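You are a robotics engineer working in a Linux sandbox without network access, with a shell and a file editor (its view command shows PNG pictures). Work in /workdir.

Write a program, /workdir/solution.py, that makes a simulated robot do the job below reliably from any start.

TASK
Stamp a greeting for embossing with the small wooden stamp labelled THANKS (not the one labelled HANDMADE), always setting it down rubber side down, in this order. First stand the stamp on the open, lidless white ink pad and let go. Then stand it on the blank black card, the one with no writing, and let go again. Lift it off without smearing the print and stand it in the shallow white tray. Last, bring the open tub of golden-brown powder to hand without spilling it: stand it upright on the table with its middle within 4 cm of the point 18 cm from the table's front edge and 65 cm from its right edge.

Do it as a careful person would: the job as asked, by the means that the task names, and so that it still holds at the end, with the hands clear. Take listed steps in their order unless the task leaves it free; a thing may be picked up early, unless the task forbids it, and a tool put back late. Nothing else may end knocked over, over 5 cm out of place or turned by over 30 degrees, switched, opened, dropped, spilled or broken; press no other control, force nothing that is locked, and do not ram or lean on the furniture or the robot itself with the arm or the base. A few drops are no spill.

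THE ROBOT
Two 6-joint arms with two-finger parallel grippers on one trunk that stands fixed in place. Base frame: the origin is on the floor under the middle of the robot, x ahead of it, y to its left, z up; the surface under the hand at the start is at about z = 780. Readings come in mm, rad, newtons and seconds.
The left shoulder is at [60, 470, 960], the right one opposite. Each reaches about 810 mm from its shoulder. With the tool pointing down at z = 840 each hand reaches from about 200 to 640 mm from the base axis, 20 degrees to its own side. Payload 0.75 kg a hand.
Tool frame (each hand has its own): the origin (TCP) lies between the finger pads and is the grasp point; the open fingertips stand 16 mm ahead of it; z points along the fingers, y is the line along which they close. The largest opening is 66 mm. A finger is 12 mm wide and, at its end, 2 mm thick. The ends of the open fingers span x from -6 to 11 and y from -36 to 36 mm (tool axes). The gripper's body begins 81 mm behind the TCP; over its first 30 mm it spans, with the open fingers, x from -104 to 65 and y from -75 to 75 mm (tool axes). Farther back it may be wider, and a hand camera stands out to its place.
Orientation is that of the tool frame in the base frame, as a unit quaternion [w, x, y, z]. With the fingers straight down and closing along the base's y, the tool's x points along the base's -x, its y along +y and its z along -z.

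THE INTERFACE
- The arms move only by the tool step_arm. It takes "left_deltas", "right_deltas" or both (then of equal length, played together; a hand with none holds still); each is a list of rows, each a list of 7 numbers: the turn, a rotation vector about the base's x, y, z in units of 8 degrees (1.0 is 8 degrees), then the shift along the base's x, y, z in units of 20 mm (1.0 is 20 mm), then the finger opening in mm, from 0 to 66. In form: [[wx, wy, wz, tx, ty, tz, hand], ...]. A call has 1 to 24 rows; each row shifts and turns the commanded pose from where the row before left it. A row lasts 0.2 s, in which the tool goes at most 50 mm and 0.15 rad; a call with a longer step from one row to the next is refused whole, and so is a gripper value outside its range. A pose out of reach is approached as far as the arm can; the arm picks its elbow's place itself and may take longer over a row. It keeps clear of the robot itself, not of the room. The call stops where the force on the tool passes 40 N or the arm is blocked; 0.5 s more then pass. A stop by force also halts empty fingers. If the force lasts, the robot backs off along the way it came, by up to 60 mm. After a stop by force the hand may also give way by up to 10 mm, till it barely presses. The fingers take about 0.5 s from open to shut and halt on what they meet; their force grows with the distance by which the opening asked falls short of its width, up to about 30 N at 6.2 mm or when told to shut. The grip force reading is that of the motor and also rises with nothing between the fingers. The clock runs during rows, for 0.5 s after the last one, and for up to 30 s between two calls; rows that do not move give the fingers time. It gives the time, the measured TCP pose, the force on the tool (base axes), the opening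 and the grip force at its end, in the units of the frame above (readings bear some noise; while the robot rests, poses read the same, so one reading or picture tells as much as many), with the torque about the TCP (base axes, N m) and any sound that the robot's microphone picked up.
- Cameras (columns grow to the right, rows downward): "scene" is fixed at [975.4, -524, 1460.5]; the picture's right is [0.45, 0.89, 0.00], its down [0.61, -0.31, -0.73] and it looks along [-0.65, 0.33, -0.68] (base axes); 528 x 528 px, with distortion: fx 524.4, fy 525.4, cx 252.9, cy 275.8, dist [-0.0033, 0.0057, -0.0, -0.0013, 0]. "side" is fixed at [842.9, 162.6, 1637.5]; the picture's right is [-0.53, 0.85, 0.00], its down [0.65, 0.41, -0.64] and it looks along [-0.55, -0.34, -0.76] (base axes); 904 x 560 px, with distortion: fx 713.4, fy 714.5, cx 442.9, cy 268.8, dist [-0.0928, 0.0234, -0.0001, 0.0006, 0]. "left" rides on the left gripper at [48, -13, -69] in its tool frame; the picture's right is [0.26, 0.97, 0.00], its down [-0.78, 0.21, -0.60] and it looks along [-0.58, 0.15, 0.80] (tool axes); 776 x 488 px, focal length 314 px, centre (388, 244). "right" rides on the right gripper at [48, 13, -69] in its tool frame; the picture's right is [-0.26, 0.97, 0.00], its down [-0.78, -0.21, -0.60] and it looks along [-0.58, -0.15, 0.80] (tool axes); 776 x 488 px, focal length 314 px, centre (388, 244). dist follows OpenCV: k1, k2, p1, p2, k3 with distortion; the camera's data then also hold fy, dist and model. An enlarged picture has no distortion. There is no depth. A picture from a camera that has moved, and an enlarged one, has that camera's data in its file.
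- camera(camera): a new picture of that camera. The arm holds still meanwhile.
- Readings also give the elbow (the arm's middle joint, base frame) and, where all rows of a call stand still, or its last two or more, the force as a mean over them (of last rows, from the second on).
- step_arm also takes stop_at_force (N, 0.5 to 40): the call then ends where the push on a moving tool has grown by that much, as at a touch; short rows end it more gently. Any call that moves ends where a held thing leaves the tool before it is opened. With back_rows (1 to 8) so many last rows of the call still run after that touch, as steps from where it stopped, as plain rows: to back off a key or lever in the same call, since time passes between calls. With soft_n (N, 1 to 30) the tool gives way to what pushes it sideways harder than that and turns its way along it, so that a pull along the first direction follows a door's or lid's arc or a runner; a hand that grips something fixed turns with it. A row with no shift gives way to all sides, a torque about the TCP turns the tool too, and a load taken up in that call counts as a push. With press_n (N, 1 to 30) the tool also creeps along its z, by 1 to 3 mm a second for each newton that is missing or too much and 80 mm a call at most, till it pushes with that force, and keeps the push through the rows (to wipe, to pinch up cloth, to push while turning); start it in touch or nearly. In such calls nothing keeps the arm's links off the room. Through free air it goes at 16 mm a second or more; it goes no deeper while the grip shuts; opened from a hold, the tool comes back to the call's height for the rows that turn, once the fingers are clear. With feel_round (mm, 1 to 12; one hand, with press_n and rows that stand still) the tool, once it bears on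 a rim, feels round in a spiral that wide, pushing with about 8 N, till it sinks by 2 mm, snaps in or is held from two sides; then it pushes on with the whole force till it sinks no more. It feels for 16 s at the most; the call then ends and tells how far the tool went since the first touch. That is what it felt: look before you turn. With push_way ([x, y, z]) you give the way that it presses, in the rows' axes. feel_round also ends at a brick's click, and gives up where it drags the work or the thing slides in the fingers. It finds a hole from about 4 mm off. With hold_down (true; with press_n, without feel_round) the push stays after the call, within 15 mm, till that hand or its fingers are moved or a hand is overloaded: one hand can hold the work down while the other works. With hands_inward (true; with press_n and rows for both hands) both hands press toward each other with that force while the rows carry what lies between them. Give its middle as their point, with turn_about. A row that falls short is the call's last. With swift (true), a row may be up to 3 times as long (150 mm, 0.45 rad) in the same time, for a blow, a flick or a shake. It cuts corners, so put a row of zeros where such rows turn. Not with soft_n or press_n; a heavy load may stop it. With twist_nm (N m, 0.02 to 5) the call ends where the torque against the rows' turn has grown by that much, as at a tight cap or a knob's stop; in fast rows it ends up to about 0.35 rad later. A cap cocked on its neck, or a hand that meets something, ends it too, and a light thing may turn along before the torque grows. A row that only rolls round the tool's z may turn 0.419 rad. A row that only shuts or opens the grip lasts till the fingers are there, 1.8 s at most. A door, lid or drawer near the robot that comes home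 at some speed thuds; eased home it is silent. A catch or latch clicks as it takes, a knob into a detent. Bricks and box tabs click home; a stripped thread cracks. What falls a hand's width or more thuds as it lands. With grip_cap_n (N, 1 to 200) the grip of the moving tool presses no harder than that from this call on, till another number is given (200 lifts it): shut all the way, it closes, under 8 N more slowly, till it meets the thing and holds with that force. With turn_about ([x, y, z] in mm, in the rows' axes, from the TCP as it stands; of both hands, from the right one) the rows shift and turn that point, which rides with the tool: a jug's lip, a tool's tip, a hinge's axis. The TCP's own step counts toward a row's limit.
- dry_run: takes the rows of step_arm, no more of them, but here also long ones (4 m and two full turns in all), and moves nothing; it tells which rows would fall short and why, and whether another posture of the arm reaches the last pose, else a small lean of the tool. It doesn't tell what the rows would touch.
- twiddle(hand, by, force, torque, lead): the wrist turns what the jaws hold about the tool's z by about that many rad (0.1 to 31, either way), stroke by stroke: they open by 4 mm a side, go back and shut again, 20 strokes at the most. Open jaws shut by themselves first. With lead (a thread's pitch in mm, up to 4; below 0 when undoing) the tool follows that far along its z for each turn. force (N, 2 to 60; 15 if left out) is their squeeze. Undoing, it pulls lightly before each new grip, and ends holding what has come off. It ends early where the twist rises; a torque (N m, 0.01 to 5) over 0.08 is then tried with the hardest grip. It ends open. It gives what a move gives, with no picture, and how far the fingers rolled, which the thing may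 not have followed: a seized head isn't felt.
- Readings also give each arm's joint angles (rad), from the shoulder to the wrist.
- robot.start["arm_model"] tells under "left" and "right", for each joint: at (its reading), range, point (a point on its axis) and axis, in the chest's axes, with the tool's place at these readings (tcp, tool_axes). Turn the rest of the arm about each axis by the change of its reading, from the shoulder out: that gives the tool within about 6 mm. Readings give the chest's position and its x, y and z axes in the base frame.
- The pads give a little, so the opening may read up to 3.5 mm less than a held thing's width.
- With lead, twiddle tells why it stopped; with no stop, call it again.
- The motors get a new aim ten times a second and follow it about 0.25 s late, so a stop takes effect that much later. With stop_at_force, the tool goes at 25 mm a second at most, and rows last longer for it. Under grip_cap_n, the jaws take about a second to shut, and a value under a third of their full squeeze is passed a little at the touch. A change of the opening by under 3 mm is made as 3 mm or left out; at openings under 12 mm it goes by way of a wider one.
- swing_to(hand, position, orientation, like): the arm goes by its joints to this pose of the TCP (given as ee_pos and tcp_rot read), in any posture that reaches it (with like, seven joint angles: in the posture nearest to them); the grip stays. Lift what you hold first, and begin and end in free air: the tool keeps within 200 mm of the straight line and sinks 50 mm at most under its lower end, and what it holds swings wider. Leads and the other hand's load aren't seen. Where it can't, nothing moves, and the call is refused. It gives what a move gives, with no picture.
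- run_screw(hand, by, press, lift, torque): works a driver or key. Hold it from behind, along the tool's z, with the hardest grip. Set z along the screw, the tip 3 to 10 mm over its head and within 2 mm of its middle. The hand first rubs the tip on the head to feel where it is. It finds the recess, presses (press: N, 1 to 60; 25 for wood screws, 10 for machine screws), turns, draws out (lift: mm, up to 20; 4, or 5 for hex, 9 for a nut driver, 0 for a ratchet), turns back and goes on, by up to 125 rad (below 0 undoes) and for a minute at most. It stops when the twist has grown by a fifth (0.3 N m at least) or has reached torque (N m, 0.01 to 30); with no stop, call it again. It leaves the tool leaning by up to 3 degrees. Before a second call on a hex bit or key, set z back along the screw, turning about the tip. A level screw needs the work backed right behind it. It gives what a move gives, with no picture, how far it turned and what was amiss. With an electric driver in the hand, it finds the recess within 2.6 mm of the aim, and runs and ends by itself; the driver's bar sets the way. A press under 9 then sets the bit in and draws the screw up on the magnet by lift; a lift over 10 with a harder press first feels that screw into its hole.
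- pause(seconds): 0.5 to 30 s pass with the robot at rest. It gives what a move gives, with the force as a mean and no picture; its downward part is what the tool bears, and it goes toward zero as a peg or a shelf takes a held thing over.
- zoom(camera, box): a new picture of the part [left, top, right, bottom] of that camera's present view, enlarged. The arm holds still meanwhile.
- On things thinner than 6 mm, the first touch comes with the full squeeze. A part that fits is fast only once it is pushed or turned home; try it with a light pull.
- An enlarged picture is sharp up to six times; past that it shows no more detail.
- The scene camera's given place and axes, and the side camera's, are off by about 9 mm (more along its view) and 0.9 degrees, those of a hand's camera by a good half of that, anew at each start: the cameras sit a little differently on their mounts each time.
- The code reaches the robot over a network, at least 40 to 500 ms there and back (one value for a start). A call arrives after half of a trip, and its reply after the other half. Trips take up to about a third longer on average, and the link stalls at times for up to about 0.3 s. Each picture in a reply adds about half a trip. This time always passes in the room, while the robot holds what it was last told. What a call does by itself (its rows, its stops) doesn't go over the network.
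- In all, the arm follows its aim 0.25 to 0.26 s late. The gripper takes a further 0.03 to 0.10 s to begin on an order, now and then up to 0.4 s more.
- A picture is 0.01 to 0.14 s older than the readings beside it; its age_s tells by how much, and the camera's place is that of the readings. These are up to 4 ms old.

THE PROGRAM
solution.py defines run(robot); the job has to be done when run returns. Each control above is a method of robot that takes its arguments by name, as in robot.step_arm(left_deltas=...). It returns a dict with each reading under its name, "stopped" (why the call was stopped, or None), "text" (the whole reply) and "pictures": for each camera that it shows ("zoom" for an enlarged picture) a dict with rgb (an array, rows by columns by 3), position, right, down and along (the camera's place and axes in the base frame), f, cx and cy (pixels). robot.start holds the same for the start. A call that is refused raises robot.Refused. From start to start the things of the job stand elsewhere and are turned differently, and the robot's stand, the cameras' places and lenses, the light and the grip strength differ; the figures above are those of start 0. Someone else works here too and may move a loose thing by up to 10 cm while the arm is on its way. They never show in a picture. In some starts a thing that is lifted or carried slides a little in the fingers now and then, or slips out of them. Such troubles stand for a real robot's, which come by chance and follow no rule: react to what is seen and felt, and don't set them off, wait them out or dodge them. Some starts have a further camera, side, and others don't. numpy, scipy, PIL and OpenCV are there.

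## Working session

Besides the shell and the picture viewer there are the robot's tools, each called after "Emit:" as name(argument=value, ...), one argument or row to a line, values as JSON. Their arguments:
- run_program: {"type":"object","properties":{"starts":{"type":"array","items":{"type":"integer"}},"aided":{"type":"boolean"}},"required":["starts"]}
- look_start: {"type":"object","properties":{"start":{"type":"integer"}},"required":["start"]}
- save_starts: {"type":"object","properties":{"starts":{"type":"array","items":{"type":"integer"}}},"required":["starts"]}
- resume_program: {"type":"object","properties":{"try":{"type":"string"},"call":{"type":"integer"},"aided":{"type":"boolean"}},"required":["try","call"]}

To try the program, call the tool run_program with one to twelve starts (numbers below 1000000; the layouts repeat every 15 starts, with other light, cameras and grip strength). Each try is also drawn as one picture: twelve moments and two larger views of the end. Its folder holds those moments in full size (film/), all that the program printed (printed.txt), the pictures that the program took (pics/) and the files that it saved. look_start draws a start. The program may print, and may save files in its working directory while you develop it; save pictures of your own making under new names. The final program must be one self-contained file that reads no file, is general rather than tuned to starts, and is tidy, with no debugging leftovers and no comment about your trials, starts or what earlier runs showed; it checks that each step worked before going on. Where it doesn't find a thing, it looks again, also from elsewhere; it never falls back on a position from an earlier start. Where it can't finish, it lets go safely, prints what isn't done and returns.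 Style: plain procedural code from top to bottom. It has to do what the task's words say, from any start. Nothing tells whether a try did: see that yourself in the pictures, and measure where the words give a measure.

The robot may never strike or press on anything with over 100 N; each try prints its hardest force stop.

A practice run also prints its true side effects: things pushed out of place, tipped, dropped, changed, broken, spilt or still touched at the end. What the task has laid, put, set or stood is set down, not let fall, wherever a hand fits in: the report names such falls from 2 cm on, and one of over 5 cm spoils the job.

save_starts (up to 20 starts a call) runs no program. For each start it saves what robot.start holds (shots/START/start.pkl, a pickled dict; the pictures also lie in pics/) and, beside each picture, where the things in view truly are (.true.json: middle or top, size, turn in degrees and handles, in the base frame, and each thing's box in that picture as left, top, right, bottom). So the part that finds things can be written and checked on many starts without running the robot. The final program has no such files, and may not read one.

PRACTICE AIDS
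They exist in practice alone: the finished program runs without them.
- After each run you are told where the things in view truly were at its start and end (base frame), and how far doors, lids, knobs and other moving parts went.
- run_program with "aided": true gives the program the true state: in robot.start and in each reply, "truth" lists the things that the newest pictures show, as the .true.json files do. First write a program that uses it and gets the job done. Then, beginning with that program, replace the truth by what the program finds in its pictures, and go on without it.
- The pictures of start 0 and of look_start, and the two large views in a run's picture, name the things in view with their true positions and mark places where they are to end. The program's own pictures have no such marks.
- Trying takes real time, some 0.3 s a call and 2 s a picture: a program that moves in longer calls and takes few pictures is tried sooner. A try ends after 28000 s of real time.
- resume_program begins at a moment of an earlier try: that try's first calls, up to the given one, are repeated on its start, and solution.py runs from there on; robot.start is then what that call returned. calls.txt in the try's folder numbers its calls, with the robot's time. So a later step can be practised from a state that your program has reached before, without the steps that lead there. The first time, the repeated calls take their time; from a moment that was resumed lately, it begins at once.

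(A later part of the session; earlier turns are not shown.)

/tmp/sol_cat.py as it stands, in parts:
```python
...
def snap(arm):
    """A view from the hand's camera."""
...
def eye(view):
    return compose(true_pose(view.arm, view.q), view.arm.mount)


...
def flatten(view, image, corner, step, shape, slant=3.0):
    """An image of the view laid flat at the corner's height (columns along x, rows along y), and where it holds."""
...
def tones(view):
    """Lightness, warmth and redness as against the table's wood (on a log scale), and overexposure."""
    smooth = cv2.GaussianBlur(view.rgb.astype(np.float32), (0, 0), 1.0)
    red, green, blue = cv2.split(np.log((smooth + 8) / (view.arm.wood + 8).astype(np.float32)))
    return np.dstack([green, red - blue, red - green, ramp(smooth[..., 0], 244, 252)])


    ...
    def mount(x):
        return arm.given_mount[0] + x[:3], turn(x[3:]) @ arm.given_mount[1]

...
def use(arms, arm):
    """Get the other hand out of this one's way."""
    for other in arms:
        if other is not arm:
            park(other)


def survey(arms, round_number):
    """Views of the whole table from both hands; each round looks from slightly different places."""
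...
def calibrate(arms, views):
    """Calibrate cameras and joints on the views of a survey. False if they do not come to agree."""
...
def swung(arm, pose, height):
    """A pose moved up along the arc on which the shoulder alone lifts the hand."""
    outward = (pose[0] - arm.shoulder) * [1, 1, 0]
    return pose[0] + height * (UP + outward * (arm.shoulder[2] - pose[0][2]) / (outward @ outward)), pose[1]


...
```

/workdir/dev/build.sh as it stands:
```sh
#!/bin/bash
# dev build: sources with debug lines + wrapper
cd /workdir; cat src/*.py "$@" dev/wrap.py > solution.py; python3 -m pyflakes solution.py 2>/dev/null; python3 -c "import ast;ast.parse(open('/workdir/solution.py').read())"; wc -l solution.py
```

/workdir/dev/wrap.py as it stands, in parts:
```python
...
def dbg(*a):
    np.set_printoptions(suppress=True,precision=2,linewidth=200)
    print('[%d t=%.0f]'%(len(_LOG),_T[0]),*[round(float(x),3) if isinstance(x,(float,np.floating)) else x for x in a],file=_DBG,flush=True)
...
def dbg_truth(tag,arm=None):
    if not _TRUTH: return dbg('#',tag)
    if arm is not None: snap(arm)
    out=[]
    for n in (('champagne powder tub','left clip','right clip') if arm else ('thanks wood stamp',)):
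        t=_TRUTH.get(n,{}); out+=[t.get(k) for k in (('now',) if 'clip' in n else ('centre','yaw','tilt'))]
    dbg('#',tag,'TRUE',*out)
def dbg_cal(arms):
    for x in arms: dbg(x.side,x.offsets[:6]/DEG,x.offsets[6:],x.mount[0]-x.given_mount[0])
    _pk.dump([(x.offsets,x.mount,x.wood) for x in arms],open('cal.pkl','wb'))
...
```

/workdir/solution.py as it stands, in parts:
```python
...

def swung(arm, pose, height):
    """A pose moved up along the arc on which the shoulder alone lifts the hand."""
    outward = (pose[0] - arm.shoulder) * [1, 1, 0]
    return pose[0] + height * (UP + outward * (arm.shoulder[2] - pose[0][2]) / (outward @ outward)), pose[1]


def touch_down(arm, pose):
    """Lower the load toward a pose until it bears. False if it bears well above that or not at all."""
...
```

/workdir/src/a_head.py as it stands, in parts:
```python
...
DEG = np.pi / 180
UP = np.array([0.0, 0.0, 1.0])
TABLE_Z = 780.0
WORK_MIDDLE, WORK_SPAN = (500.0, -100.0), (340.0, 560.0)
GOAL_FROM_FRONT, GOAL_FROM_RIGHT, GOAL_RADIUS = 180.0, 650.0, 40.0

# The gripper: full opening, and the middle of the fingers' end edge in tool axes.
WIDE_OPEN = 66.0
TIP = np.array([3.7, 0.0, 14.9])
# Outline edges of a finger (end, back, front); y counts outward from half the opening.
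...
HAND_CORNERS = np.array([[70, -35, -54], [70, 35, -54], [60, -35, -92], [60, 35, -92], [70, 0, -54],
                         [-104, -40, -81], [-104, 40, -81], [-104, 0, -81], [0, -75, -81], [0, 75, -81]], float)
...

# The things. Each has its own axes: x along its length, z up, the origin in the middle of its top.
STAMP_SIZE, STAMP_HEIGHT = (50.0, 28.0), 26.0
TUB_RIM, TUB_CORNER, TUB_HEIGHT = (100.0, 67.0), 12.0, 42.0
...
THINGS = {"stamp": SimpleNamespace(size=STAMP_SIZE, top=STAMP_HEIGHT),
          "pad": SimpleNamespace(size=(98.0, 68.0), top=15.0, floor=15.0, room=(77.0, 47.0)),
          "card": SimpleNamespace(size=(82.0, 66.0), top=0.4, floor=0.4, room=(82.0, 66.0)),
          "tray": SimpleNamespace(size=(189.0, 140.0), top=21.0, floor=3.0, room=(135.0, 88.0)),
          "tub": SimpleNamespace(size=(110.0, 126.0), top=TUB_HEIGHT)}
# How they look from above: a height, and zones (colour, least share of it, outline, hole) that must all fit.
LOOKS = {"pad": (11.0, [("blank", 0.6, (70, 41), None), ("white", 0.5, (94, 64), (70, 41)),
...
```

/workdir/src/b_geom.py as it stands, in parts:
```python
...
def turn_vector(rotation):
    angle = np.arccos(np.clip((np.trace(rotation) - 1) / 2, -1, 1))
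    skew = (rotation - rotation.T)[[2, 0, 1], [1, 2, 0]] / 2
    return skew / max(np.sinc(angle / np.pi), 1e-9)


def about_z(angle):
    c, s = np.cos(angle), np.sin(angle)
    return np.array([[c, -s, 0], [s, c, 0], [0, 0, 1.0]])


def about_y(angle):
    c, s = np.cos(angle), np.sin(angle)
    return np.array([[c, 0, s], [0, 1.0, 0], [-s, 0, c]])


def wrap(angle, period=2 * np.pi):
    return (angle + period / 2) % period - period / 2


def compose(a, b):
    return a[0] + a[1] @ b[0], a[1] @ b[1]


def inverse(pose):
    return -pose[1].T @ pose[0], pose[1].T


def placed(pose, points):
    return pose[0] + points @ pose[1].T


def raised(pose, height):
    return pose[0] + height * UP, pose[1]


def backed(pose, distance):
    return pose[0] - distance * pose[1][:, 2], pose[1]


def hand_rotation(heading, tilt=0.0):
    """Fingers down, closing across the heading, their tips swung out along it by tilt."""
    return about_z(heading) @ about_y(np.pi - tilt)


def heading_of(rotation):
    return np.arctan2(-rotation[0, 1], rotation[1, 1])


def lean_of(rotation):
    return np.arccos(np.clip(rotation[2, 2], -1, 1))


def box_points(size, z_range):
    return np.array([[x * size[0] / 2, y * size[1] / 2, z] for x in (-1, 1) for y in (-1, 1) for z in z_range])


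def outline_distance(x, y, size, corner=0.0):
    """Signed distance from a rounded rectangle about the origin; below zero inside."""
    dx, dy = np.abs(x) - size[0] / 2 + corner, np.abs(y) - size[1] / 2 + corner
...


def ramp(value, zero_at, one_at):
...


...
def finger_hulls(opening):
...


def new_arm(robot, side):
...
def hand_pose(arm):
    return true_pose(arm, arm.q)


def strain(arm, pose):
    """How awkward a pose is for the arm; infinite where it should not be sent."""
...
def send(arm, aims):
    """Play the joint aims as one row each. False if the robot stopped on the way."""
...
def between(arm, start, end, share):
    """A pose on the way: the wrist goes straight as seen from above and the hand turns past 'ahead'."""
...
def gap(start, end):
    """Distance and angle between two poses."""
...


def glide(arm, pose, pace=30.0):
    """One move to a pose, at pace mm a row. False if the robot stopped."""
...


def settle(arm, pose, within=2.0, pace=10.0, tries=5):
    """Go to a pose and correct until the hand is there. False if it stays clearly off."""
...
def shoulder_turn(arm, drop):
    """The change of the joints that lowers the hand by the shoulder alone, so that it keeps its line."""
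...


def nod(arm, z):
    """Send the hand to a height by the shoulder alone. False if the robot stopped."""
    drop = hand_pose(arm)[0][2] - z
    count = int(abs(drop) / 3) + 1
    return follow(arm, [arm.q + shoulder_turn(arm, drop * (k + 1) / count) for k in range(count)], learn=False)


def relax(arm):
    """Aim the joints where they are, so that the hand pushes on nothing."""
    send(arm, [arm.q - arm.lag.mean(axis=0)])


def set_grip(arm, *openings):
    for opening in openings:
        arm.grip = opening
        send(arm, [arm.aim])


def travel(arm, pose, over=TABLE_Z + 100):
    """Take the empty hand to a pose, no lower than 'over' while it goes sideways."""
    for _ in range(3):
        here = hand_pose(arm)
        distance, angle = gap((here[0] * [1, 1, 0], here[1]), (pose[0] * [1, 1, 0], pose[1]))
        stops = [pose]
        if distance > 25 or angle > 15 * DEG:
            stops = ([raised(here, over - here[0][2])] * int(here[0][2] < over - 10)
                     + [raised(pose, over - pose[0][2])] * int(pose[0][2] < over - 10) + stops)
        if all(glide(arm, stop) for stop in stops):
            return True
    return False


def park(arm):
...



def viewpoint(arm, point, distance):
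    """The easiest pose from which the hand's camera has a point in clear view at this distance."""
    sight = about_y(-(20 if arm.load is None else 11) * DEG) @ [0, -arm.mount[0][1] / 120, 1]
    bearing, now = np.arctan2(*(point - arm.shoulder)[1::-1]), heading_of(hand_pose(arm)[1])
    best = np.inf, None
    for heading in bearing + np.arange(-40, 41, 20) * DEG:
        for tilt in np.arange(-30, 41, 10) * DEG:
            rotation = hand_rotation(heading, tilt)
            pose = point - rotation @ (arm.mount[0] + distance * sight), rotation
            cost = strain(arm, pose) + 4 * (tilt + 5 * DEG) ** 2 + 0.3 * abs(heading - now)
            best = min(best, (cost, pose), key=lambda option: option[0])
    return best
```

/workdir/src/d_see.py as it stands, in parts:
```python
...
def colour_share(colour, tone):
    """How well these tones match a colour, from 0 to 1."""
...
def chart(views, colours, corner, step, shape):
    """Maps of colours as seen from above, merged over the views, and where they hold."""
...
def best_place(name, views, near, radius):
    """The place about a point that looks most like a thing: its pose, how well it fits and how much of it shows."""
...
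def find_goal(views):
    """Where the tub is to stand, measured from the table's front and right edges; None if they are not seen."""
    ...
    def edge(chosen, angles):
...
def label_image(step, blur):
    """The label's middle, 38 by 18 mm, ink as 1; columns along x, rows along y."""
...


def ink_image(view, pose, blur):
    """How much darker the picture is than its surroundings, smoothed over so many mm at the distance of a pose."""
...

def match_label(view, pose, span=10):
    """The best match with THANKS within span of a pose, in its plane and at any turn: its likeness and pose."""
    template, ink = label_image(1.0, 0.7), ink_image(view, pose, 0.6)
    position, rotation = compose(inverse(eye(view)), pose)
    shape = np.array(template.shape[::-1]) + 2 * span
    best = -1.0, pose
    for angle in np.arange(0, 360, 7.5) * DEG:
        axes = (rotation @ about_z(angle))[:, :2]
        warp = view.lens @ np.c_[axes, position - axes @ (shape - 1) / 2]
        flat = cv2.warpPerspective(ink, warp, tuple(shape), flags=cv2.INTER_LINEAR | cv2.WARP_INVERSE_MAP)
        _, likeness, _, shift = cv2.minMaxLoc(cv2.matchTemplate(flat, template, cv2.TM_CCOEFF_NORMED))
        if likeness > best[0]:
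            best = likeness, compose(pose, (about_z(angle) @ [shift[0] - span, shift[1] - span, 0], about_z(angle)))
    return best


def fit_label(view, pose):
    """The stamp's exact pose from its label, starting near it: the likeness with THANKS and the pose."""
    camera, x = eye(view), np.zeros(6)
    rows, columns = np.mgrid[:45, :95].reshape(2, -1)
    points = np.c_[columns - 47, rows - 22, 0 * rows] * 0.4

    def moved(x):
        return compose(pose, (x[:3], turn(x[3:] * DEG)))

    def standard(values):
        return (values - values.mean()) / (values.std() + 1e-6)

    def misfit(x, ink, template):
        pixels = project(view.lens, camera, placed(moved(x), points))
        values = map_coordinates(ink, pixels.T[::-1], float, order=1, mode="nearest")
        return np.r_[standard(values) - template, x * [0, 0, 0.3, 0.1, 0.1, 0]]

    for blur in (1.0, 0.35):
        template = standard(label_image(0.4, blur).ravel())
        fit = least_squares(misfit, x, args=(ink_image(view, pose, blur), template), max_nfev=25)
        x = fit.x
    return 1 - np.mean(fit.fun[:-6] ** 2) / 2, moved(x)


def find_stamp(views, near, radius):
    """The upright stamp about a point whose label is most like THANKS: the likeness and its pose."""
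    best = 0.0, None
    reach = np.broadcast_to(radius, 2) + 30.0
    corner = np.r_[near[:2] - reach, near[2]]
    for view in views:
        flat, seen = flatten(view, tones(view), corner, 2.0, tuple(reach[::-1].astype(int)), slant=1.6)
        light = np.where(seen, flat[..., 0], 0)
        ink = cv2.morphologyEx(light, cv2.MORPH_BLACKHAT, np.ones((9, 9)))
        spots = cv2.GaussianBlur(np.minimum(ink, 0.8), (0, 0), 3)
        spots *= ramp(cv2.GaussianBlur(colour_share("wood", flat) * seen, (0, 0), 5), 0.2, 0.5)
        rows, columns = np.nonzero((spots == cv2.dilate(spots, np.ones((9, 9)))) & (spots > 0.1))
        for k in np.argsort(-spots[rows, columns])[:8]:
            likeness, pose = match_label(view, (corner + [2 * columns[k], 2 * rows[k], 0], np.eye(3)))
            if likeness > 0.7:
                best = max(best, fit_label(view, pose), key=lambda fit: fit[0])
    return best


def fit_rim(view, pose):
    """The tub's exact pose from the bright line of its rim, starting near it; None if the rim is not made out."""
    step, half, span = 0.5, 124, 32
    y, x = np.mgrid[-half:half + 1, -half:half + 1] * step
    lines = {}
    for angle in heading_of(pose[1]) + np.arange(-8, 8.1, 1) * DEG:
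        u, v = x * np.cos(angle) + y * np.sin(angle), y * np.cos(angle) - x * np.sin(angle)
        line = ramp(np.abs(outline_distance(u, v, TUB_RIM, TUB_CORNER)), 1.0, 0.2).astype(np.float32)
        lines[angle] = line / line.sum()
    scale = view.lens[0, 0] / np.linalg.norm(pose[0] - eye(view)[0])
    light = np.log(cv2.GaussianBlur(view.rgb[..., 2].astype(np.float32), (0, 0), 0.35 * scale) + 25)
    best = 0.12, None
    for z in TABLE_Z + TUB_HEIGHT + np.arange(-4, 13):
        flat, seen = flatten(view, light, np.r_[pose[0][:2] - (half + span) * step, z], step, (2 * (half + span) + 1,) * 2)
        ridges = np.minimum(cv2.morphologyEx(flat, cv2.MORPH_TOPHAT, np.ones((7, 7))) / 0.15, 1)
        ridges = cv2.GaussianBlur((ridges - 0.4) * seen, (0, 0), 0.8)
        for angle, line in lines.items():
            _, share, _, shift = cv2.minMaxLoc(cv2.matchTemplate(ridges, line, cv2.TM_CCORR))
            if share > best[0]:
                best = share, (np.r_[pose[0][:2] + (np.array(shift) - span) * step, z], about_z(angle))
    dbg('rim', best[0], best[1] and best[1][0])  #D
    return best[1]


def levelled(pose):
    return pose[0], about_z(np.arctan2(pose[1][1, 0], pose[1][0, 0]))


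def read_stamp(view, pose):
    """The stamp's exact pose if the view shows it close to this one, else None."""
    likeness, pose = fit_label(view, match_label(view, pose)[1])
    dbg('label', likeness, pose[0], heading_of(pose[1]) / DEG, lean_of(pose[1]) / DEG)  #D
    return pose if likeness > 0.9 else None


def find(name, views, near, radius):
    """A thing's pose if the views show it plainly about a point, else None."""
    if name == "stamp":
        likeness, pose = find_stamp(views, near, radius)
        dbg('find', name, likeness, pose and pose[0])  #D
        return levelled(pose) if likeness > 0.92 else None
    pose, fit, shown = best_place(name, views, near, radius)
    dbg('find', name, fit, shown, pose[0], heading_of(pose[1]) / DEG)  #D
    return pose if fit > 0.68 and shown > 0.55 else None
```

```bash
cd /workdir && cp -r src src_v1 && python3 - <<'EOF'
p='src/b_geom.py'; s=open(p).read()
s=s.replace('''def wrap(angle''','''def about_x(angle):
    c, s = np.cos(angle), np.sin(angle)
    return np.array([[1.0, 0, 0], [0, c, -s], [0, s, c]])


def wrap(angle''',1)
old=s[s.index('def nod('):s.index('def relax(')]
new='''def swung(arm, pose, height):
    """A pose moved up along the arc on which the shoulder alone lifts the hand."""
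    outward = (pose[0] - arm.shoulder) * [1, 1, 0]
    return pose[0] + height * (UP + outward * (arm.shoulder[2] - pose[0][2]) / (outward @ outward)), pose[1]


'''+old
s=s.replace(old,new)
s=s.replace('''def set_grip(arm, *openings):
    for opening in openings:
        arm.grip = opening
        send(arm, [arm.aim])
''','''def set_grip(arm, opening):
    arm.grip = opening
    send(arm, [arm.aim])
''')
s=s.replace('''


def viewpoint(arm, point, distance):
    """The easiest pose from which the hand's camera has a point in clear view at this distance."""
    sight = about_y(-(20 if arm.load is None else 11) * DEG) @ [0, -arm.mount[0][1] / 120, 1]
''','''

def viewpoint(arm, point):
    """The easiest pose from which the hand's camera has a point in clear view, and its cost."""
    distance, slant = (220, 20 * DEG) if arm.load is None else (175, 9 * DEG)
    sight = about_y(-slant) @ [0, -arm.mount[0][1] / 120, 1]
''')
s=s.replace("\n\n\n\ndef viewpoint","\n\n\ndef viewpoint")
s=s.replace("def travel(arm, pose, over=TABLE_Z + 100):\n    \"\"\"Take the empty hand to a pose, no lower than 'over' while it goes sideways.\"\"\"\n","def travel(arm, pose):\n    \"\"\"Take the hand to a pose, well above all things while it goes sideways. False if it keeps being stopped.\"\"\"\n    over = TABLE_Z + 100\n")
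open(p,'w').write(s)

p='src/d_see.py'; s=open(p).read()
old=s[s.index('def match_label'):s.index('def fit_label')]
new='''def match_label(view, poses):
    """The best match with THANKS within 10 mm of any of these poses, in their planes: its likeness and pose."""
    camera, template, ink = eye(view), label_image(1.0, 0.7), ink_image(view, poses[0], 0.6)
    shape = np.array(template.shape[::-1]) + 20
    best = -1.0, poses[0]
    for pose in poses:
        position, rotation = compose(inverse(camera), pose)
        if -position @ rotation[:, 2] < 0.15 * np.linalg.norm(position):
            continue
        warp = view.lens @ np.c_[rotation[:, :2], position - rotation[:, :2] @ (shape - 1) / 2]
        flat = cv2.warpPerspective(ink, warp, tuple(shape), flags=cv2.INTER_LINEAR | cv2.WARP_INVERSE_MAP)
        _, likeness, _, shift = cv2.minMaxLoc(cv2.matchTemplate(flat, template, cv2.TM_CCOEFF_NORMED))
        if likeness > best[0]:
            best = likeness, (placed(pose, np.array([shift[0] - 10, shift[1] - 10, 0])), pose[1])
    return best


'''
s=s.replace(old,new)
old=s[s.index('def find_stamp'):s.index('def fit_rim')]
new='''def find_stamp(views, near, radius, fallen=False):
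    """The label about a point that is most like THANKS, on an upright or a fallen stamp: its likeness and pose."""
    height, tips = STAMP_HEIGHT + 4, [np.eye(3)]
    if fallen:
        height, tips = 22, [about_x(a * DEG) for a in (-90, -40, 40, 90)] + [about_y(a * DEG) for a in (-25, 25)]
    rotations = [about_z(angle) @ tip for tip in tips for angle in np.arange(0, 360, 7.5) * DEG]
    reach = np.broadcast_to(radius, 2) + 30.0
    corner, best = np.r_[near[:2] - reach, TABLE_Z + height], (0.0, None)
    for view in views:
        flat, seen = flatten(view, tones(view), corner, 2.0, tuple(reach[::-1].astype(int)), slant=1.6)
        light = np.where(seen, flat[..., 0], 0)
        ink = cv2.morphologyEx(light, cv2.MORPH_BLACKHAT, np.ones((9, 9)))
        spots = cv2.GaussianBlur(np.minimum(ink, 0.8), (0, 0), 3)
        spots *= ramp(cv2.GaussianBlur(colour_share("wood", flat) * seen, (0, 0), 5), 0.2, 0.5)
        rows, columns = np.nonzero((spots == cv2.dilate(spots, np.ones((9, 9)))) & (spots > 0.1))
        for k in np.argsort(-spots[rows, columns])[:8]:
            place = corner + [2 * columns[k], 2 * rows[k], 0]
            likeness, pose = match_label(view, [(place, rotation) for rotation in rotations])
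            if likeness > 0.65:
                for flip in (0, np.pi):
                    best = max(best, fit_label(view, (pose[0], pose[1] @ about_z(flip))), key=lambda fit: fit[0])
    return best


'''
s=s.replace(old,new)
old=s[s.index('def levelled'):]
new='''def levelled(pose):
    """A pose without its lean, if that is too small to be real."""
    return pose if lean_of(pose[1]) > 6 * DEG else (pose[0], about_z(np.arctan2(pose[1][1, 0], pose[1][0, 0])))


def read_stamp(view, pose):
    """The stamp's exact pose if the view shows it close to this one or a little lower, else None."""
    guesses = [(pose[0] - drop * UP, pose[1] @ about_z(angle * DEG)) for drop in (0, 3, 6, 10, 14) for angle in range(-21, 22, 7)]
    likeness, pose = fit_label(view, match_label(view, guesses)[1])
    dbg('label', likeness, pose[0], heading_of(pose[1]) / DEG, lean_of(pose[1]) / DEG)  #D
    return pose if likeness > 0.87 else None


def find(name, views, near, radius):
    """A thing's pose if the views show it plainly about a point, else None."""
    if name == "stamp":
        for fallen in (False, True):
            likeness, pose = find_stamp(views, near, radius, fallen)
            dbg('find', name, fallen, likeness, pose and (pose[0], heading_of(pose[1]) / DEG, lean_of(pose[1]) / DEG))  #D
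            if likeness > 0.92:
                return levelled(pose)
        return None
    pose, fit, shown = best_place(name, views, near, radius)
    dbg('find', name, fit, shown, pose[0], heading_of(pose[1]) / DEG)  #D
    return pose if fit > 0.68 and shown > 0.55 else None


def find_bare_places(views, goal):
    """Points in the front part of the table with nothing on it near them."""
    step, corner = 5.0, np.array([goal[0] - GOAL_FROM_FRONT, -550.0, TABLE_Z])
    (table,), _ = chart(views, ["table"], corner, step, (170, 60))
    rows, columns = np.nonzero(cv2.blur(table, (17, 17), borderType=cv2.BORDER_CONSTANT)[10::10, 10::10] > 0.75)
    return corner + np.c_[columns + 1, rows + 1, 0 * rows] * 10 * step
'''
s=s.replace(old,new)
s=s.replace('''def fit_rim(view, pose):
    """The tub's exact pose from the bright line of its rim, starting near it; None if the rim is not made out."""''','''def fit_rim(view, pose, heights=TABLE_Z + TUB_HEIGHT + np.arange(-4, 13)):
    """The tub's exact pose from the bright line of its rim, starting near it; None if the rim is not made out."""''')
s=s.replace("    for z in TABLE_Z + TUB_HEIGHT + np.arange(-4, 13):\n","    for z in heights:\n")
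open(p,'w').write(s)
EOF
cat > src/e_act.py <<'EOF'


# ---------------------------------------------------------------- looking and planning

def seek(room, name, arms, beside=None):
    """Look for a thing about its last place, from ever further viewpoints. False if it is not found."""
    near, views = np.r_[room.places[name][0][:2], TABLE_Z + THINGS[name].top], []
    for shift in SEARCH_SHIFTS:
        options = [(*viewpoint(arm, near + [*shift, 0]), arm) for arm in arms]
        cost, pose, arm = min(options, key=lambda option: option[0] + np.linalg.norm(hand_pose(option[2])[0] - near) / 300)
        if cost == np.inf:
            continue
        use(room.arms, arm)
        arrived = travel(arm, pose)
        if arm.load is not None and not holds_stamp(arm):
            return False
        if not arrived:
            continue
        if arm.load is None and arm.grip != WIDE_OPEN:
            set_grip(arm, WIDE_OPEN)
        views.append(snap(arm))
        if beside is not None:
            views[-1].load = compose(inverse(hand_pose(arm)), beside)
        found = find(name, views[-1:], near, 160)
        if found is None and name != "stamp" and len(views) > 1:
            found = find(name, views, near, 160)
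        if found:
            room.places[name] = (name == "tub" and fit_rim(views[-1], found)) or found
            return True
    if any(arm.load is not None for arm in arms):
        return False
    found = find(name, survey(room.arms, 1), np.array(WORK_MIDDLE), WORK_SPAN)
    room.places[name] = found or room.places[name]
    return found is not None


def clearance(room, points, names):
    """The least distance of these points from the named things; of the tray, only the wall counts."""
    least = np.inf
    for name in names:
        x, y, z = placed(inverse(room.places[name]), points).T
        aside = outline_distance(x, y, THINGS[name].size, 10)
        if name == "tray":
            aside = np.maximum(aside, -aside - 20)
        least = min(least, np.maximum(aside, z).min())
    return least


def effort(room, arm, pose, opening, obstacles=OBSTACLES, lift=35):
    """The cost of working with the hand at a pose: the arm's strain and the nearness of other things."""
    cost = max(strain(arm, pose), strain(arm, raised(pose, lift)))
    if cost == np.inf or placed(pose, HAND_CORNERS)[:, 2].min() < TABLE_Z + 12:
        return np.inf
    free = clearance(room, placed(pose, np.vstack([*finger_hulls(opening), HAND_CORNERS])), obstacles)
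    return cost + 4 * ramp(free, 8, 2) + 10 * ramp(free, 2, -8) if free > -8 else np.inf


def upright_grasps():
    """Ways to hold the standing stamp: a penalty, the hand's pose in the stamp's axes, and the opening."""
    grasps = []
    for quarter, (penalty, opening) in enumerate(((0.0, 50.0), (1.5, WIDE_OPEN)) * 2):
        for tilt in (-20, 0, 8, 16, 22, 28, 33, 40):
            rotation = hand_rotation(quarter * 90 * DEG, tilt * DEG)
            tip = (abs(tilt) / 20 - 15) * UP
            grasps.append((penalty + (tilt / 25) ** 2 + 3 * (not 0 <= tilt < 35), (tip - rotation @ TIP, rotation), opening))
    return grasps


def rolling_grasps(side):
    """Ways to hold a stamp that lies with this side up by its ends, the hand leaning toward the label."""
    rotations = [(roll, about_x(-side * roll * DEG) @ hand_rotation(flip * 90 * DEG)) for roll in (46, 52, 58, 64) for flip in (-1, 1)]
    return [(abs(roll - 52) / 12, (-STAMP_HEIGHT / 2 * UP - rotation @ TIP, rotation), WIDE_OPEN) for roll, rotation in rotations]


def best_spot(room, arm, grasp, opening, spots, heading=None):
    """The easiest of these spots for a stamp that is held so: the cost and the spot."""
    best = np.inf, None
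    for penalty, spot in spots:
        pose = compose(spot, grasp)
        penalty += 0 if heading is None else 0.3 * abs(heading_of(pose[1]) - heading)
        if penalty < best[0]:
            best = min(best, (penalty + effort(room, arm, pose, opening), spot), key=lambda option: option[0])
    return best


def with_onward_cost(room, spots, later_spots):
    """These spots, each also bearing the cost of taking the stamp from there to one of the later spots."""
    ways = [(penalty + best_spot(room, arm, grasp, opening, later_spots)[0], arm, grasp, opening)
            for arm in room.arms for penalty, grasp, opening in upright_grasps()]
    ways.sort(key=lambda way: way[0])
    costed = []
    for penalty, spot in spots:
        least = DEAD_END
        for cost, arm, grasp, opening in ways:
            if cost < least:
                least = min(least, cost + effort(room, arm, compose(spot, grasp), opening))
        costed.append((penalty + least, spot))
    return costed


def spots_on(room, name):
    """Poses in which the stamp stands well inside a thing, each with a penalty for its nearness to the edge."""
    thing, spots = THINGS[name], []
    corners = box_points(STAMP_SIZE, [0])
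    shifts = [(x, y) for x in (0, -30, 30) for y in (0, -12, 12)] if name == "tray" else [(0, 0)]
    for x, y in shifts:
        for angle in np.arange(0, 360, 30 if name == "tray" else 10) * DEG:
            spot = np.array([x, y, thing.floor - thing.top + STAMP_HEIGHT]), about_z(angle)
            margin = -outline_distance(*placed(spot, corners).T[:2], thing.room).max()
            if margin > 3:
                spots.append((3 * ramp(margin, 16, 3) ** 2 + np.hypot(x, y) / 100, compose(room.places[name], spot)))
    return with_onward_cost(room, spots, spots_on(room, "tray")) if name == "card" else spots


def spots_aside(room, near, rolls=(0,)):
    """Poses in which the stamp bears on the bare table, upright or still rolled by some degrees, with penalties."""
    spots = []
    for place in room.bare_places:
        if clearance(room, place[None], [*OBSTACLES, "card"]) > 45:
            for roll in np.array(rolls) * DEG:
                height = STAMP_HEIGHT * np.cos(roll) + STAMP_SIZE[1] / 2 * abs(np.sin(roll))
                penalty = np.linalg.norm((place - near)[:2]) / 100 + 5 * abs(roll)
                spots += [(penalty, (place + height * UP, about_z(angle) @ about_x(roll))) for angle in np.arange(0, 360, 30) * DEG]
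    return sorted(spots, key=lambda option: option[0])


def lies_on_side(stamp):
    return lean_of(stamp[1]) > 60 * DEG


def stands_on(room, name):
    """Whether the stamp stands upright on a thing with all four corners."""
    thing, stamp = THINGS[name], room.places["stamp"]
    x, y, z = placed(compose(inverse(room.places[name]), stamp), box_points(STAMP_SIZE, [-STAMP_HEIGHT])).T
    inside = outline_distance(x, y, thing.room).max() < (12 if name == "tray" else 4)
    return inside and np.abs(z + thing.top - thing.floor).max() < 7 and lean_of(stamp[1]) < 10 * DEG


def best_move(room, grasps, target, spots):
    """The arm and grasp with which the stamp gets most easily to one of these spots, or None."""
    best = np.inf, None
    for arm in room.arms:
        for penalty, grasp, opening in grasps:
            pose = compose(room.places["stamp"], grasp)
            cost = penalty + effort(room, arm, pose, opening)
            if cost < best[0]:
                cost += best_spot(room, arm, grasp, opening, spots, heading_of(pose[1]))[0]
            if cost < best[0]:
                best = cost, SimpleNamespace(arm=arm, grasp=grasp, opening=opening, target=target, spots=spots)
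    dbg('plan', target, best[0], best[1] and (best[1].arm.side, round(heading_of(compose(room.places["stamp"], best[1].grasp)[1]) / DEG), round(180 - lean_of(best[1].grasp[1]) / DEG), best[1].opening))  #D
    return best[1]


def plan_stamp(room, name):
    """The next move toward a thing: straight onto it, or first onto the table to right the stamp or change grip."""
    stamp = room.places["stamp"]
    if lies_on_side(stamp):
        side = np.sign(stamp[1][2, 1])
        return best_move(room, rolling_grasps(side), "table", spots_aside(room, stamp[0], side * np.array([5, 15, 25])))
    spots = spots_on(room, name)
    move = best_move(room, upright_grasps(), name, spots)
    if move is None:
        halts = with_onward_cost(room, spots_aside(room, stamp[0]), spots)
        move = best_move(room, upright_grasps(), "table", [halt for halt in halts if halt[0] < DEAD_END])
    return move


def wall_grasp(end, shift, flip, tilt, lean):
    """The hand's pose in the tub's axes for a pinch on one of its short walls, the tips leaning inward."""
    rotation = about_y(end * lean) @ hand_rotation(flip * 90 * DEG, tilt)
    return np.array([end * (TUB_RIM[0] / 2 + 2), shift, -11.0]) - rotation @ TIP, rotation


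def tub_outline(pose):
    """Points round the tub's body and clips at the height of its foot."""
    x, y = np.array([[55, 0], [52, 36], [55, 18], [28, 45], [28, 64], [0, 64]]).T
    return placed(pose, np.array([[a * u, b * v, -TUB_HEIGHT] for u, v in zip(x, y) for a in (-1, 1) for b in (-1, 1)]))


def plan_tub(room):
    """The easiest pinch and place for the tub (with the grasp as it is once the tub hangs level), or None."""
    tub, places, best = room.places["tub"], [], (np.inf, None)
    for dx, dy in [(0, 0)] + [(r * np.cos(a), r * np.sin(a)) for r in (10, 20) for a in np.arange(0, 360, 45) * DEG]:
        for angle in np.arange(-180, 180, 15) * DEG:
            place = room.goal + [dx, dy, TUB_HEIGHT], about_z(angle) @ tub[1]
            free = clearance(room, tub_outline(place), ["pad", "tray", "card"])
            if free > -10:
                places.append((np.hypot(dx, dy) / 8 + 0.5 * abs(angle) + 4 * ramp(free, 18, 3) + max(3 - free, 0), place))
    places.sort(key=lambda option: option[0])
    ways = [(end, shift, flip, tilt * DEG, lean * DEG) for end in (-1, 1) for flip in (-1, 1) for shift in (0, -12, 12)
            for tilt in (0, 10, 20, 28, 35, 42) for lean in (5, 12, 18, 24)]
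    for arm in room.arms:
        for way in ways:
            grasp, level = wall_grasp(*way), wall_grasp(*way[:4], 5 * DEG)
            cost = abs(way[1]) / 15 + (way[3] / (25 * DEG)) ** 2 + (way[4] / (14 * DEG)) ** 2
            cost += effort(room, arm, compose(tub, grasp), PINCH_OPENING, ["pad", "tray"], 25)
            for penalty, place in places:
                if cost + penalty >= best[0]:
                    break
                total = cost + penalty + effort(room, arm, compose(place, level), PINCH_OPENING, ["pad", "tray"], 25)
                if total < best[0]:
                    best = total, SimpleNamespace(arm=arm, grasp=grasp, level=level, place=place)
                    chosen = way  #D
    dbg('plan tub', best[0], best[1] and (best[1].arm.side, chosen[:3], round(chosen[3] / DEG), round(chosen[4] / DEG), best[1].place[0] - room.goal, round(heading_of(best[1].place[1]) / DEG)))  #D
    return best[1]


# ---------------------------------------------------------------- handling

def grips(arm):
    return arm.grip == 0 and arm.width > 1


def carry(arm, pose, pace):
    """Take the load to a pose in short stages. False if the robot stopped or the fingers lost it."""
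    start = hand_pose(arm)
    distance, angle = gap(start, pose)
    stages = int(max(distance, angle * 150) / 90) + 1
    return all(glide(arm, between(arm, start, pose, (k + 1) / stages), pace) and grips(arm) for k in range(stages))


def lower(arm, expected_z):
    """Lower the load till the hand stays behind its aim; away from the expected height, till it clearly does."""
    z = hand_pose(arm)[0][2] - 4
    while grips(arm) and z > TABLE_Z - 5:
        z = min(z, hand_pose(arm)[0][2]) - 4
        nod(arm, z)
        reached = hand_pose(arm)[0][2]
        dbg('touch', reached - expected_z, 'short', reached - z)  #D
        if reached - z > (4.5 if reached < expected_z + 3 else 11):
            break
    relax(arm)


def touch_down(arm, pose):
    """Lower the load onto a pose until it bears. False if it is lost or bears at quite another height."""
    if not settle(arm, swung(arm, pose, 9), 2.5, pace=8) and hand_pose(arm)[0][2] > pose[0][2] + 18:
        return False
    lower(arm, pose[0][2])
    return grips(arm) and abs(hand_pose(arm)[0][2] - pose[0][2]) < 12


def let_go(arm, opening):
    """Open the fingers gently, and draw them back along their length."""
    arm.grip, arm.load = min(arm.width + 8, opening), None
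    relax(arm)
    set_grip(arm, opening)
    glide(arm, backed(hand_pose(arm), 50), 10)


def holds_stamp(arm):
    return arm.load is not None and arm.grip == 0 and np.abs(np.subtract(STAMP_SIZE, arm.width)).min() < 5


def held_pose(arm):
    return compose(hand_pose(arm), arm.load)


def read_load(view):
    """Note how the stamp sits in the fingers, for it may slide. False if its label is not made out."""
    arm = view.arm
    stamp = read_stamp(view, held_pose(arm))
    if stamp is not None:
        dbg('slid', compose(inverse(held_pose(arm)), stamp)[0], turn_vector(held_pose(arm)[1].T @ stamp[1]) / DEG, arm.width)  #D
        arm.load = view.load = compose(inverse(hand_pose(arm)), stamp)
    return stamp is not None


def shut_and_lift(arm):
    """Shut the fingers just as the hand begins to rise, so that the stamp is not rubbed on what it stands on."""
    low = hand_pose(arm)[0][2]
    aim = arm.q - np.where(np.arange(6) == 1, arm.lag[1], arm.lag.mean(axis=0)) + shoulder_turn(arm, 5)
    for _ in range(16):
        aim = aim + shoulder_turn(arm, -2)
        if not send(arm, [aim]) or hand_pose(arm)[0][2] > low + 1.2:
            break
    dbg('slack', _, hand_pose(arm)[0][2] - low)  #D
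    arm.grip = 0
    send(arm, [aim + shoulder_turn(arm, -height) for height in (2.5, 5, 7.5, 11, 20, 20)])


def pick_stamp(room, move):
    """Centre the fingers on the stamp by its label, so that they do not shift it, and lift it. True if it is held."""
    arm = move.arm
    use(room.arms, arm)
    if not travel(arm, backed(compose(room.places["stamp"], move.grasp), 60)):
        return False
    set_grip(arm, move.opening)
    for step in range(18):
        if not lies_on_side(room.places["stamp"]):
            stamp = read_stamp(snap(arm), room.places["stamp"])
            if stamp is None:
                return False
            room.places["stamp"] = levelled(stamp)
        here, wanted = hand_pose(arm), swung(arm, compose(room.places["stamp"], move.grasp), -2.5)
        (along, across, ahead), rotation = compose(inverse(here), wanted)
        twist = wrap(heading_of(wanted[1]) - heading_of(here[1]))
        dbg('centre', np.array([along, across, ahead]), twist / DEG)  #D
        slack = 1 + max(step - 8, 0) / 3
        if ahead > 34 or (ahead > 12 and max(abs(across), abs(along)) > 4 * slack):
            moved = glide(arm, backed(wanted, 24), 10)
        elif max(abs(along), abs(ahead)) > 2.5 * slack or np.linalg.norm(turn_vector(rotation)) > 2 * DEG * slack:
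            moved = glide(arm, backed(wanted, 3 * (ahead > 12)), 8)
        elif abs(across) > 0.6 * slack or abs(twist) > 0.8 * DEG * slack:
            moved = glide(arm, (here[0] + across * here[1][:, 1], about_z(twist) @ here[1]))
        else:
            arm.load = inverse(move.grasp)
            shut_and_lift(arm)
            dbg_truth('grasped %.1f' % arm.width)  #D
            return holds_stamp(arm)
        if not moved:
            break
    return False


def carry_stamp(room, arm, stamp):
    """Bring the held stamp to a pose, low but over whatever lies between. False if that failed."""
    start = held_pose(arm)
    way = np.linspace(start[0], stamp[0], 40) * [1, 1, 0]
    tops = [room.places[name][0][2] + 10 * (name == "tub") for name in OBSTACLES if clearance(room, way, [name]) < 45]
    over = max(stamp[0][2], max([TABLE_Z + 5] + tops) + STAMP_HEIGHT + 16)
    for stop in (raised(start, over - start[0][2]), raised(stamp, over - stamp[0][2]), stamp):
        pose = compose(stop, inverse(arm.load))
        for _ in range(2):
            if gap(hand_pose(arm), pose)[0] > 6 and not carry(arm, pose, 18):
                return False
    return holds_stamp(arm)


def ease_down(arm, spot):
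    """Lower the stamp in small steps till it all but touches at a spot: pressed on, it would shift the card."""
    settle(arm, swung(arm, compose(spot, inverse(arm.load)), 13), pace=8)
    corners = box_points(STAMP_SIZE, [-STAMP_HEIGHT])
    for _ in range(30):
        if not holds_stamp(arm) or not read_load(snap(arm)):
            break
        rest = placed(held_pose(arm), corners)[:, 2].min() - placed(spot, corners)[:, 2].min()
        dbg('ease', rest, held_pose(arm)[0] - spot[0], lean_of(held_pose(arm)[1]) / DEG)  #D
        if rest < 3.2:
            return np.linalg.norm((held_pose(arm)[0] - spot[0])[:2]) < 12
        send(arm, [arm.aim + shoulder_turn(arm, max(0.55 * (rest - 3.5), 0.8))])
    return False


def deliver_stamp(room, arm, opening, target, spots):
    """Carry the held stamp over a thing, see that this is still there, and lower the stamp onto it."""
    for _ in range(4):
        read_load(snap(arm))
        spot = best_spot(room, arm, inverse(arm.load), opening, spots, heading_of(hand_pose(arm)[1]))[1]
        if spot is None or not carry_stamp(room, arm, raised(spot, 28)):
            return False
        view = snap(arm)
        read_load(view)
        if target != "table":
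            _, fit, shown = best_place(target, [view], room.places[target][0], 4)
            dbg('still', target, fit, shown)  #D
            if fit < 0.8 or shown < 0.12:
                if not seek(room, target, [arm]):
                    return False
                spots = spots_on(room, target)
                continue
        return ease_down(arm, spot) if target == "card" else touch_down(arm, compose(spot, inverse(arm.load)))
    return False


def move_stamp(room, move):
    """Pick the stamp up, stand it on the move's target or else on the table, and let go. True if on the target."""
    arm = move.arm
    delivered = pick_stamp(room, move) and deliver_stamp(room, arm, move.opening, move.target, move.spots)
    dbg_truth('delivered %s' % delivered)  #D
    if not delivered and grips(arm):
        if not (holds_stamp(arm) and deliver_stamp(room, arm, move.opening, "table", spots_aside(room, held_pose(arm)[0]))):
            lower(arm, TABLE_Z + STAMP_HEIGHT)
    if arm.load is not None:
        room.places["stamp"] = held_pose(arm)
    let_go(arm, move.opening)
    return delivered


def stand_stamp_on(room, name):
    """Stand the stamp on a thing and let go. True once it is seen standing there."""
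    for _ in range(10):
        move = plan_stamp(room, name)
        if move is None:
            return False
        delivered = move_stamp(room, move)
        stamp = read_stamp(snap(move.arm), room.places["stamp"])
        dbg_truth('released')  #D
        if stamp is not None and lean_of(stamp[1]) < 20 * DEG:
            room.places["stamp"] = levelled(stamp)
        elif not seek(room, "stamp", room.arms):
            return False
        if not seek(room, name, room.arms, room.places["stamp"]):
            return False
        # A stamp that slipped onto the pad or into the tray is set down anew; on the card it has made its print.
        if stands_on(room, name) and (delivered or name == "card"):
            return True
    return False


def pinch_tub(room, move, look_twice):
    """Close the fingers on the tub's wall, aimed by its rim. True if they hold it."""
    arm = move.arm
    use(room.arms, arm)
    if not travel(arm, backed(compose(room.places["tub"], move.grasp), 60)):
        return False
    set_grip(arm, PINCH_OPENING)
    tub = fit_rim(snap(arm), room.places["tub"])
    if tub is None or gap(tub, room.places["tub"])[0] > 12:
        return False
    room.places["tub"] = tub
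    if not settle(arm, backed(compose(tub, move.grasp), 24), 3):
        return False
    closer = fit_rim(snap(arm), tub, tub[0][2] + np.arange(-1, 2))
    if closer is not None and gap(closer, tub)[0] < 5:
        room.places["tub"] = closer
    elif look_twice:
        return False
    if not settle(arm, compose(room.places["tub"], move.grasp)):
        return False
    for opening in (13, 7, 0):
        set_grip(arm, opening)
    dbg_truth('pinched %.1f' % arm.width, arm)  #D
    return grips(arm) and arm.width < 13


def deliver_tub(room, move):
    """Lift the pinched tub a little, carry it level to its place and lower it till it bears."""
    arm, tub, place = move.arm, room.places["tub"], move.place
    way = np.concatenate([tub_outline((spot, tub[1])) for spot in np.linspace(tub[0], place[0], 12)])
    tops = [room.places[name][0][2] + TUB_HEIGHT for name in ("pad", "tray") if clearance(room, way, [name]) < 15]
    over = max([tub[0][2]] + tops) + 16
    lifted = compose(raised(tub, over - tub[0][2]), move.grasp)
    settle(arm, lifted, 4)
    dbg_truth('tub lifted', arm)  #D
    if not grips(arm) or hand_pose(arm)[0][2] < lifted[0][2] - 12:
        return False
    if not carry(arm, compose(raised(place, over - place[0][2]), move.level), 10):
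        return False
    dbg_truth('tub over', arm)  #D
    return touch_down(arm, compose(place, move.level))


def tub_at_goal(room):
    x, y, z = room.places["tub"][0] - room.goal
    return np.hypot(x, y) < GOAL_RADIUS - 12 and abs(z - TUB_HEIGHT) < 5


def fetch_tub(room):
    """Stand the tub at the goal, clear of the pad as that now lies. True once it is seen standing there."""
    seek(room, "pad", room.arms)
    for attempt in range(10):
        if not seek(room, "tub", room.arms):
            return False
        if tub_at_goal(room):
            return True
        move = plan_tub(room)
        if move is None:
            return False
        if pinch_tub(room, move, look_twice=attempt % 2 == 0):
            delivered = deliver_tub(room, move)
            dbg_truth('tub delivered %s' % delivered, move.arm)  #D
            if not delivered:
                lower(move.arm, compose(move.place, move.level)[0][2])
            room.places["tub"] = compose(hand_pose(move.arm), inverse(move.level))
        let_go(move.arm, PINCH_OPENING)
    return False


# ---------------------------------------------------------------- the job

def take_stock(arms):
    """Survey the table: the room with the places of the five things and of the goal, or None."""
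    for round_number in range(3):
        views = survey(arms, round_number)
        if not calibrate(arms, views):
            continue
        dbg_cal(arms)  #D
        places = {name: find(name, views, np.array(WORK_MIDDLE), WORK_SPAN) for name in THINGS}
        goal = find_goal(views)
        dbg('goal', goal)  #D
        if goal is not None and all(places.values()):
            return SimpleNamespace(arms=arms, places=places, goal=goal, bare_places=find_bare_places(views, goal))
    return None


def do_job(arms, steps):
    """Take the steps in their order, striking each off the list once it is seen to be done."""
    room = take_stock(arms)
    if room is None:
        return
    for name in ("pad", "card", "tray"):
        if not stand_stamp_on(room, name):
            return
        steps.pop(0)
    if not fetch_tub(room):
        return
    steps[:] = ["keep the stamp standing in the tray"]
    if seek(room, "stamp", arms) and seek(room, "tray", arms, room.places["stamp"]):
        if stands_on(room, "tray") or stand_stamp_on(room, "tray"):
            steps.pop(0)


def run(robot):
    arms = [new_arm(robot, "right"), new_arm(robot, "left")]
    steps = ["stand the stamp on the ink pad", "stand it on the black card", "stand it in the tray", "fetch the tub"]
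    try:
        do_job(arms, steps)
    except robot.Refused as refusal:
        print("The robot refused a call:", refusal)
    for arm in arms:
        if grips(arm):
            lower(arm, TABLE_Z + STAMP_HEIGHT)
            let_go(arm, min(arm.width + 20, WIDE_OPEN))
        park(arm)
    print("Not done: %s." % "; ".join(steps) if steps else "All steps are done.")
EOF
python3 - <<'EOF'
p='/workdir/src/a_head.py'; s=open(p).read()
s=s.replace("WIDE_OPEN = 66.0\n","WIDE_OPEN, PINCH_OPENING = 66.0, 28.0\n")
s=s.replace("# The gripper: full opening, and the middle of the fingers' end edge in tool axes.","# The gripper: its full opening and that for the tub's wall, and the middle of the fingers' end edge in tool axes.")
s=s.replace('''
# The things. Each''','''# Where to aim the camera about a thing's last place, one after the other.
SEARCH_SHIFTS = [(0, 0), (-80, 0), (80, 0), (0, -110), (0, 110), (-90, -110), (-90, 110), (100, -110), (100, 110), (170, 0)]
# The planning cost of a place from which the stamp cannot be taken on.
DEAD_END = 25.0

# The things. Each''')
s=s.replace('''# How they look from above''','''OBSTACLES = ("pad", "tray", "tub")
# How they look from above''')
open(p,'w').write(s)
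EOF
dev/build.sh; cat dev/plan.py
```

```text
1381 solution.py
# planning check on the true layouts
import sys,time,json; sys.path.insert(0,'/workdir/dev')
from det import *
def layout(s):
    d=pickle.load(open(f'/workdir/shots/{s}/start.pkl','rb')); T={}
    for f in glob.glob(f'/workdir/shots/{s}/pics/*.true.json'):
        j=json.load(open(f))
        for t in (j if isinstance(j,list) else j.get('things',j.get('truth'))): T[t['name']]=t
    rb=types.SimpleNamespace(start=d); arms=[S.new_arm(rb,'right'),S.new_arm(rb,'left')]
    pl={}
    for n in NAMES:
        if NAMES[n] not in T: return None
        c,y=tpose(n,T); pl[n]=(c,S.about_z(y))
    return types.SimpleNamespace(arms=arms,places=pl,goal=np.array(T['table front strip']['top'])+[50,-150,0])
def sim(room):
    for name in('pad','card','tray'):
        t=time.time(); spots=S.spots_with_onward_cost(room,name); p=S.plan_stamp(room,name,spots)
        if p is None: return name
        arm,g,o=p; room.places['stamp']=S.best_spot(room,arm,g,o,name,spots,S.heading_of(S.compose(room.places['stamp'],g)[1]))[1]
    return None if S.plan_tub(room) else 'tub'
if __name__=='__main__':
    S.dbg=lambda *a:print('   ',*[np.round(x,1) if isinstance(x,float) else x for x in a]) 
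    np.set_printoptions(legacy='1.25',precision=1)
    for s in range(15):
        room=layout(s) or layout(s+15); print(s,{k:v[0][:2] for k,v in room.places.items()},room.goal); t=time.time(); print('  ->',sim(room),round(time.time()-t,1))
```

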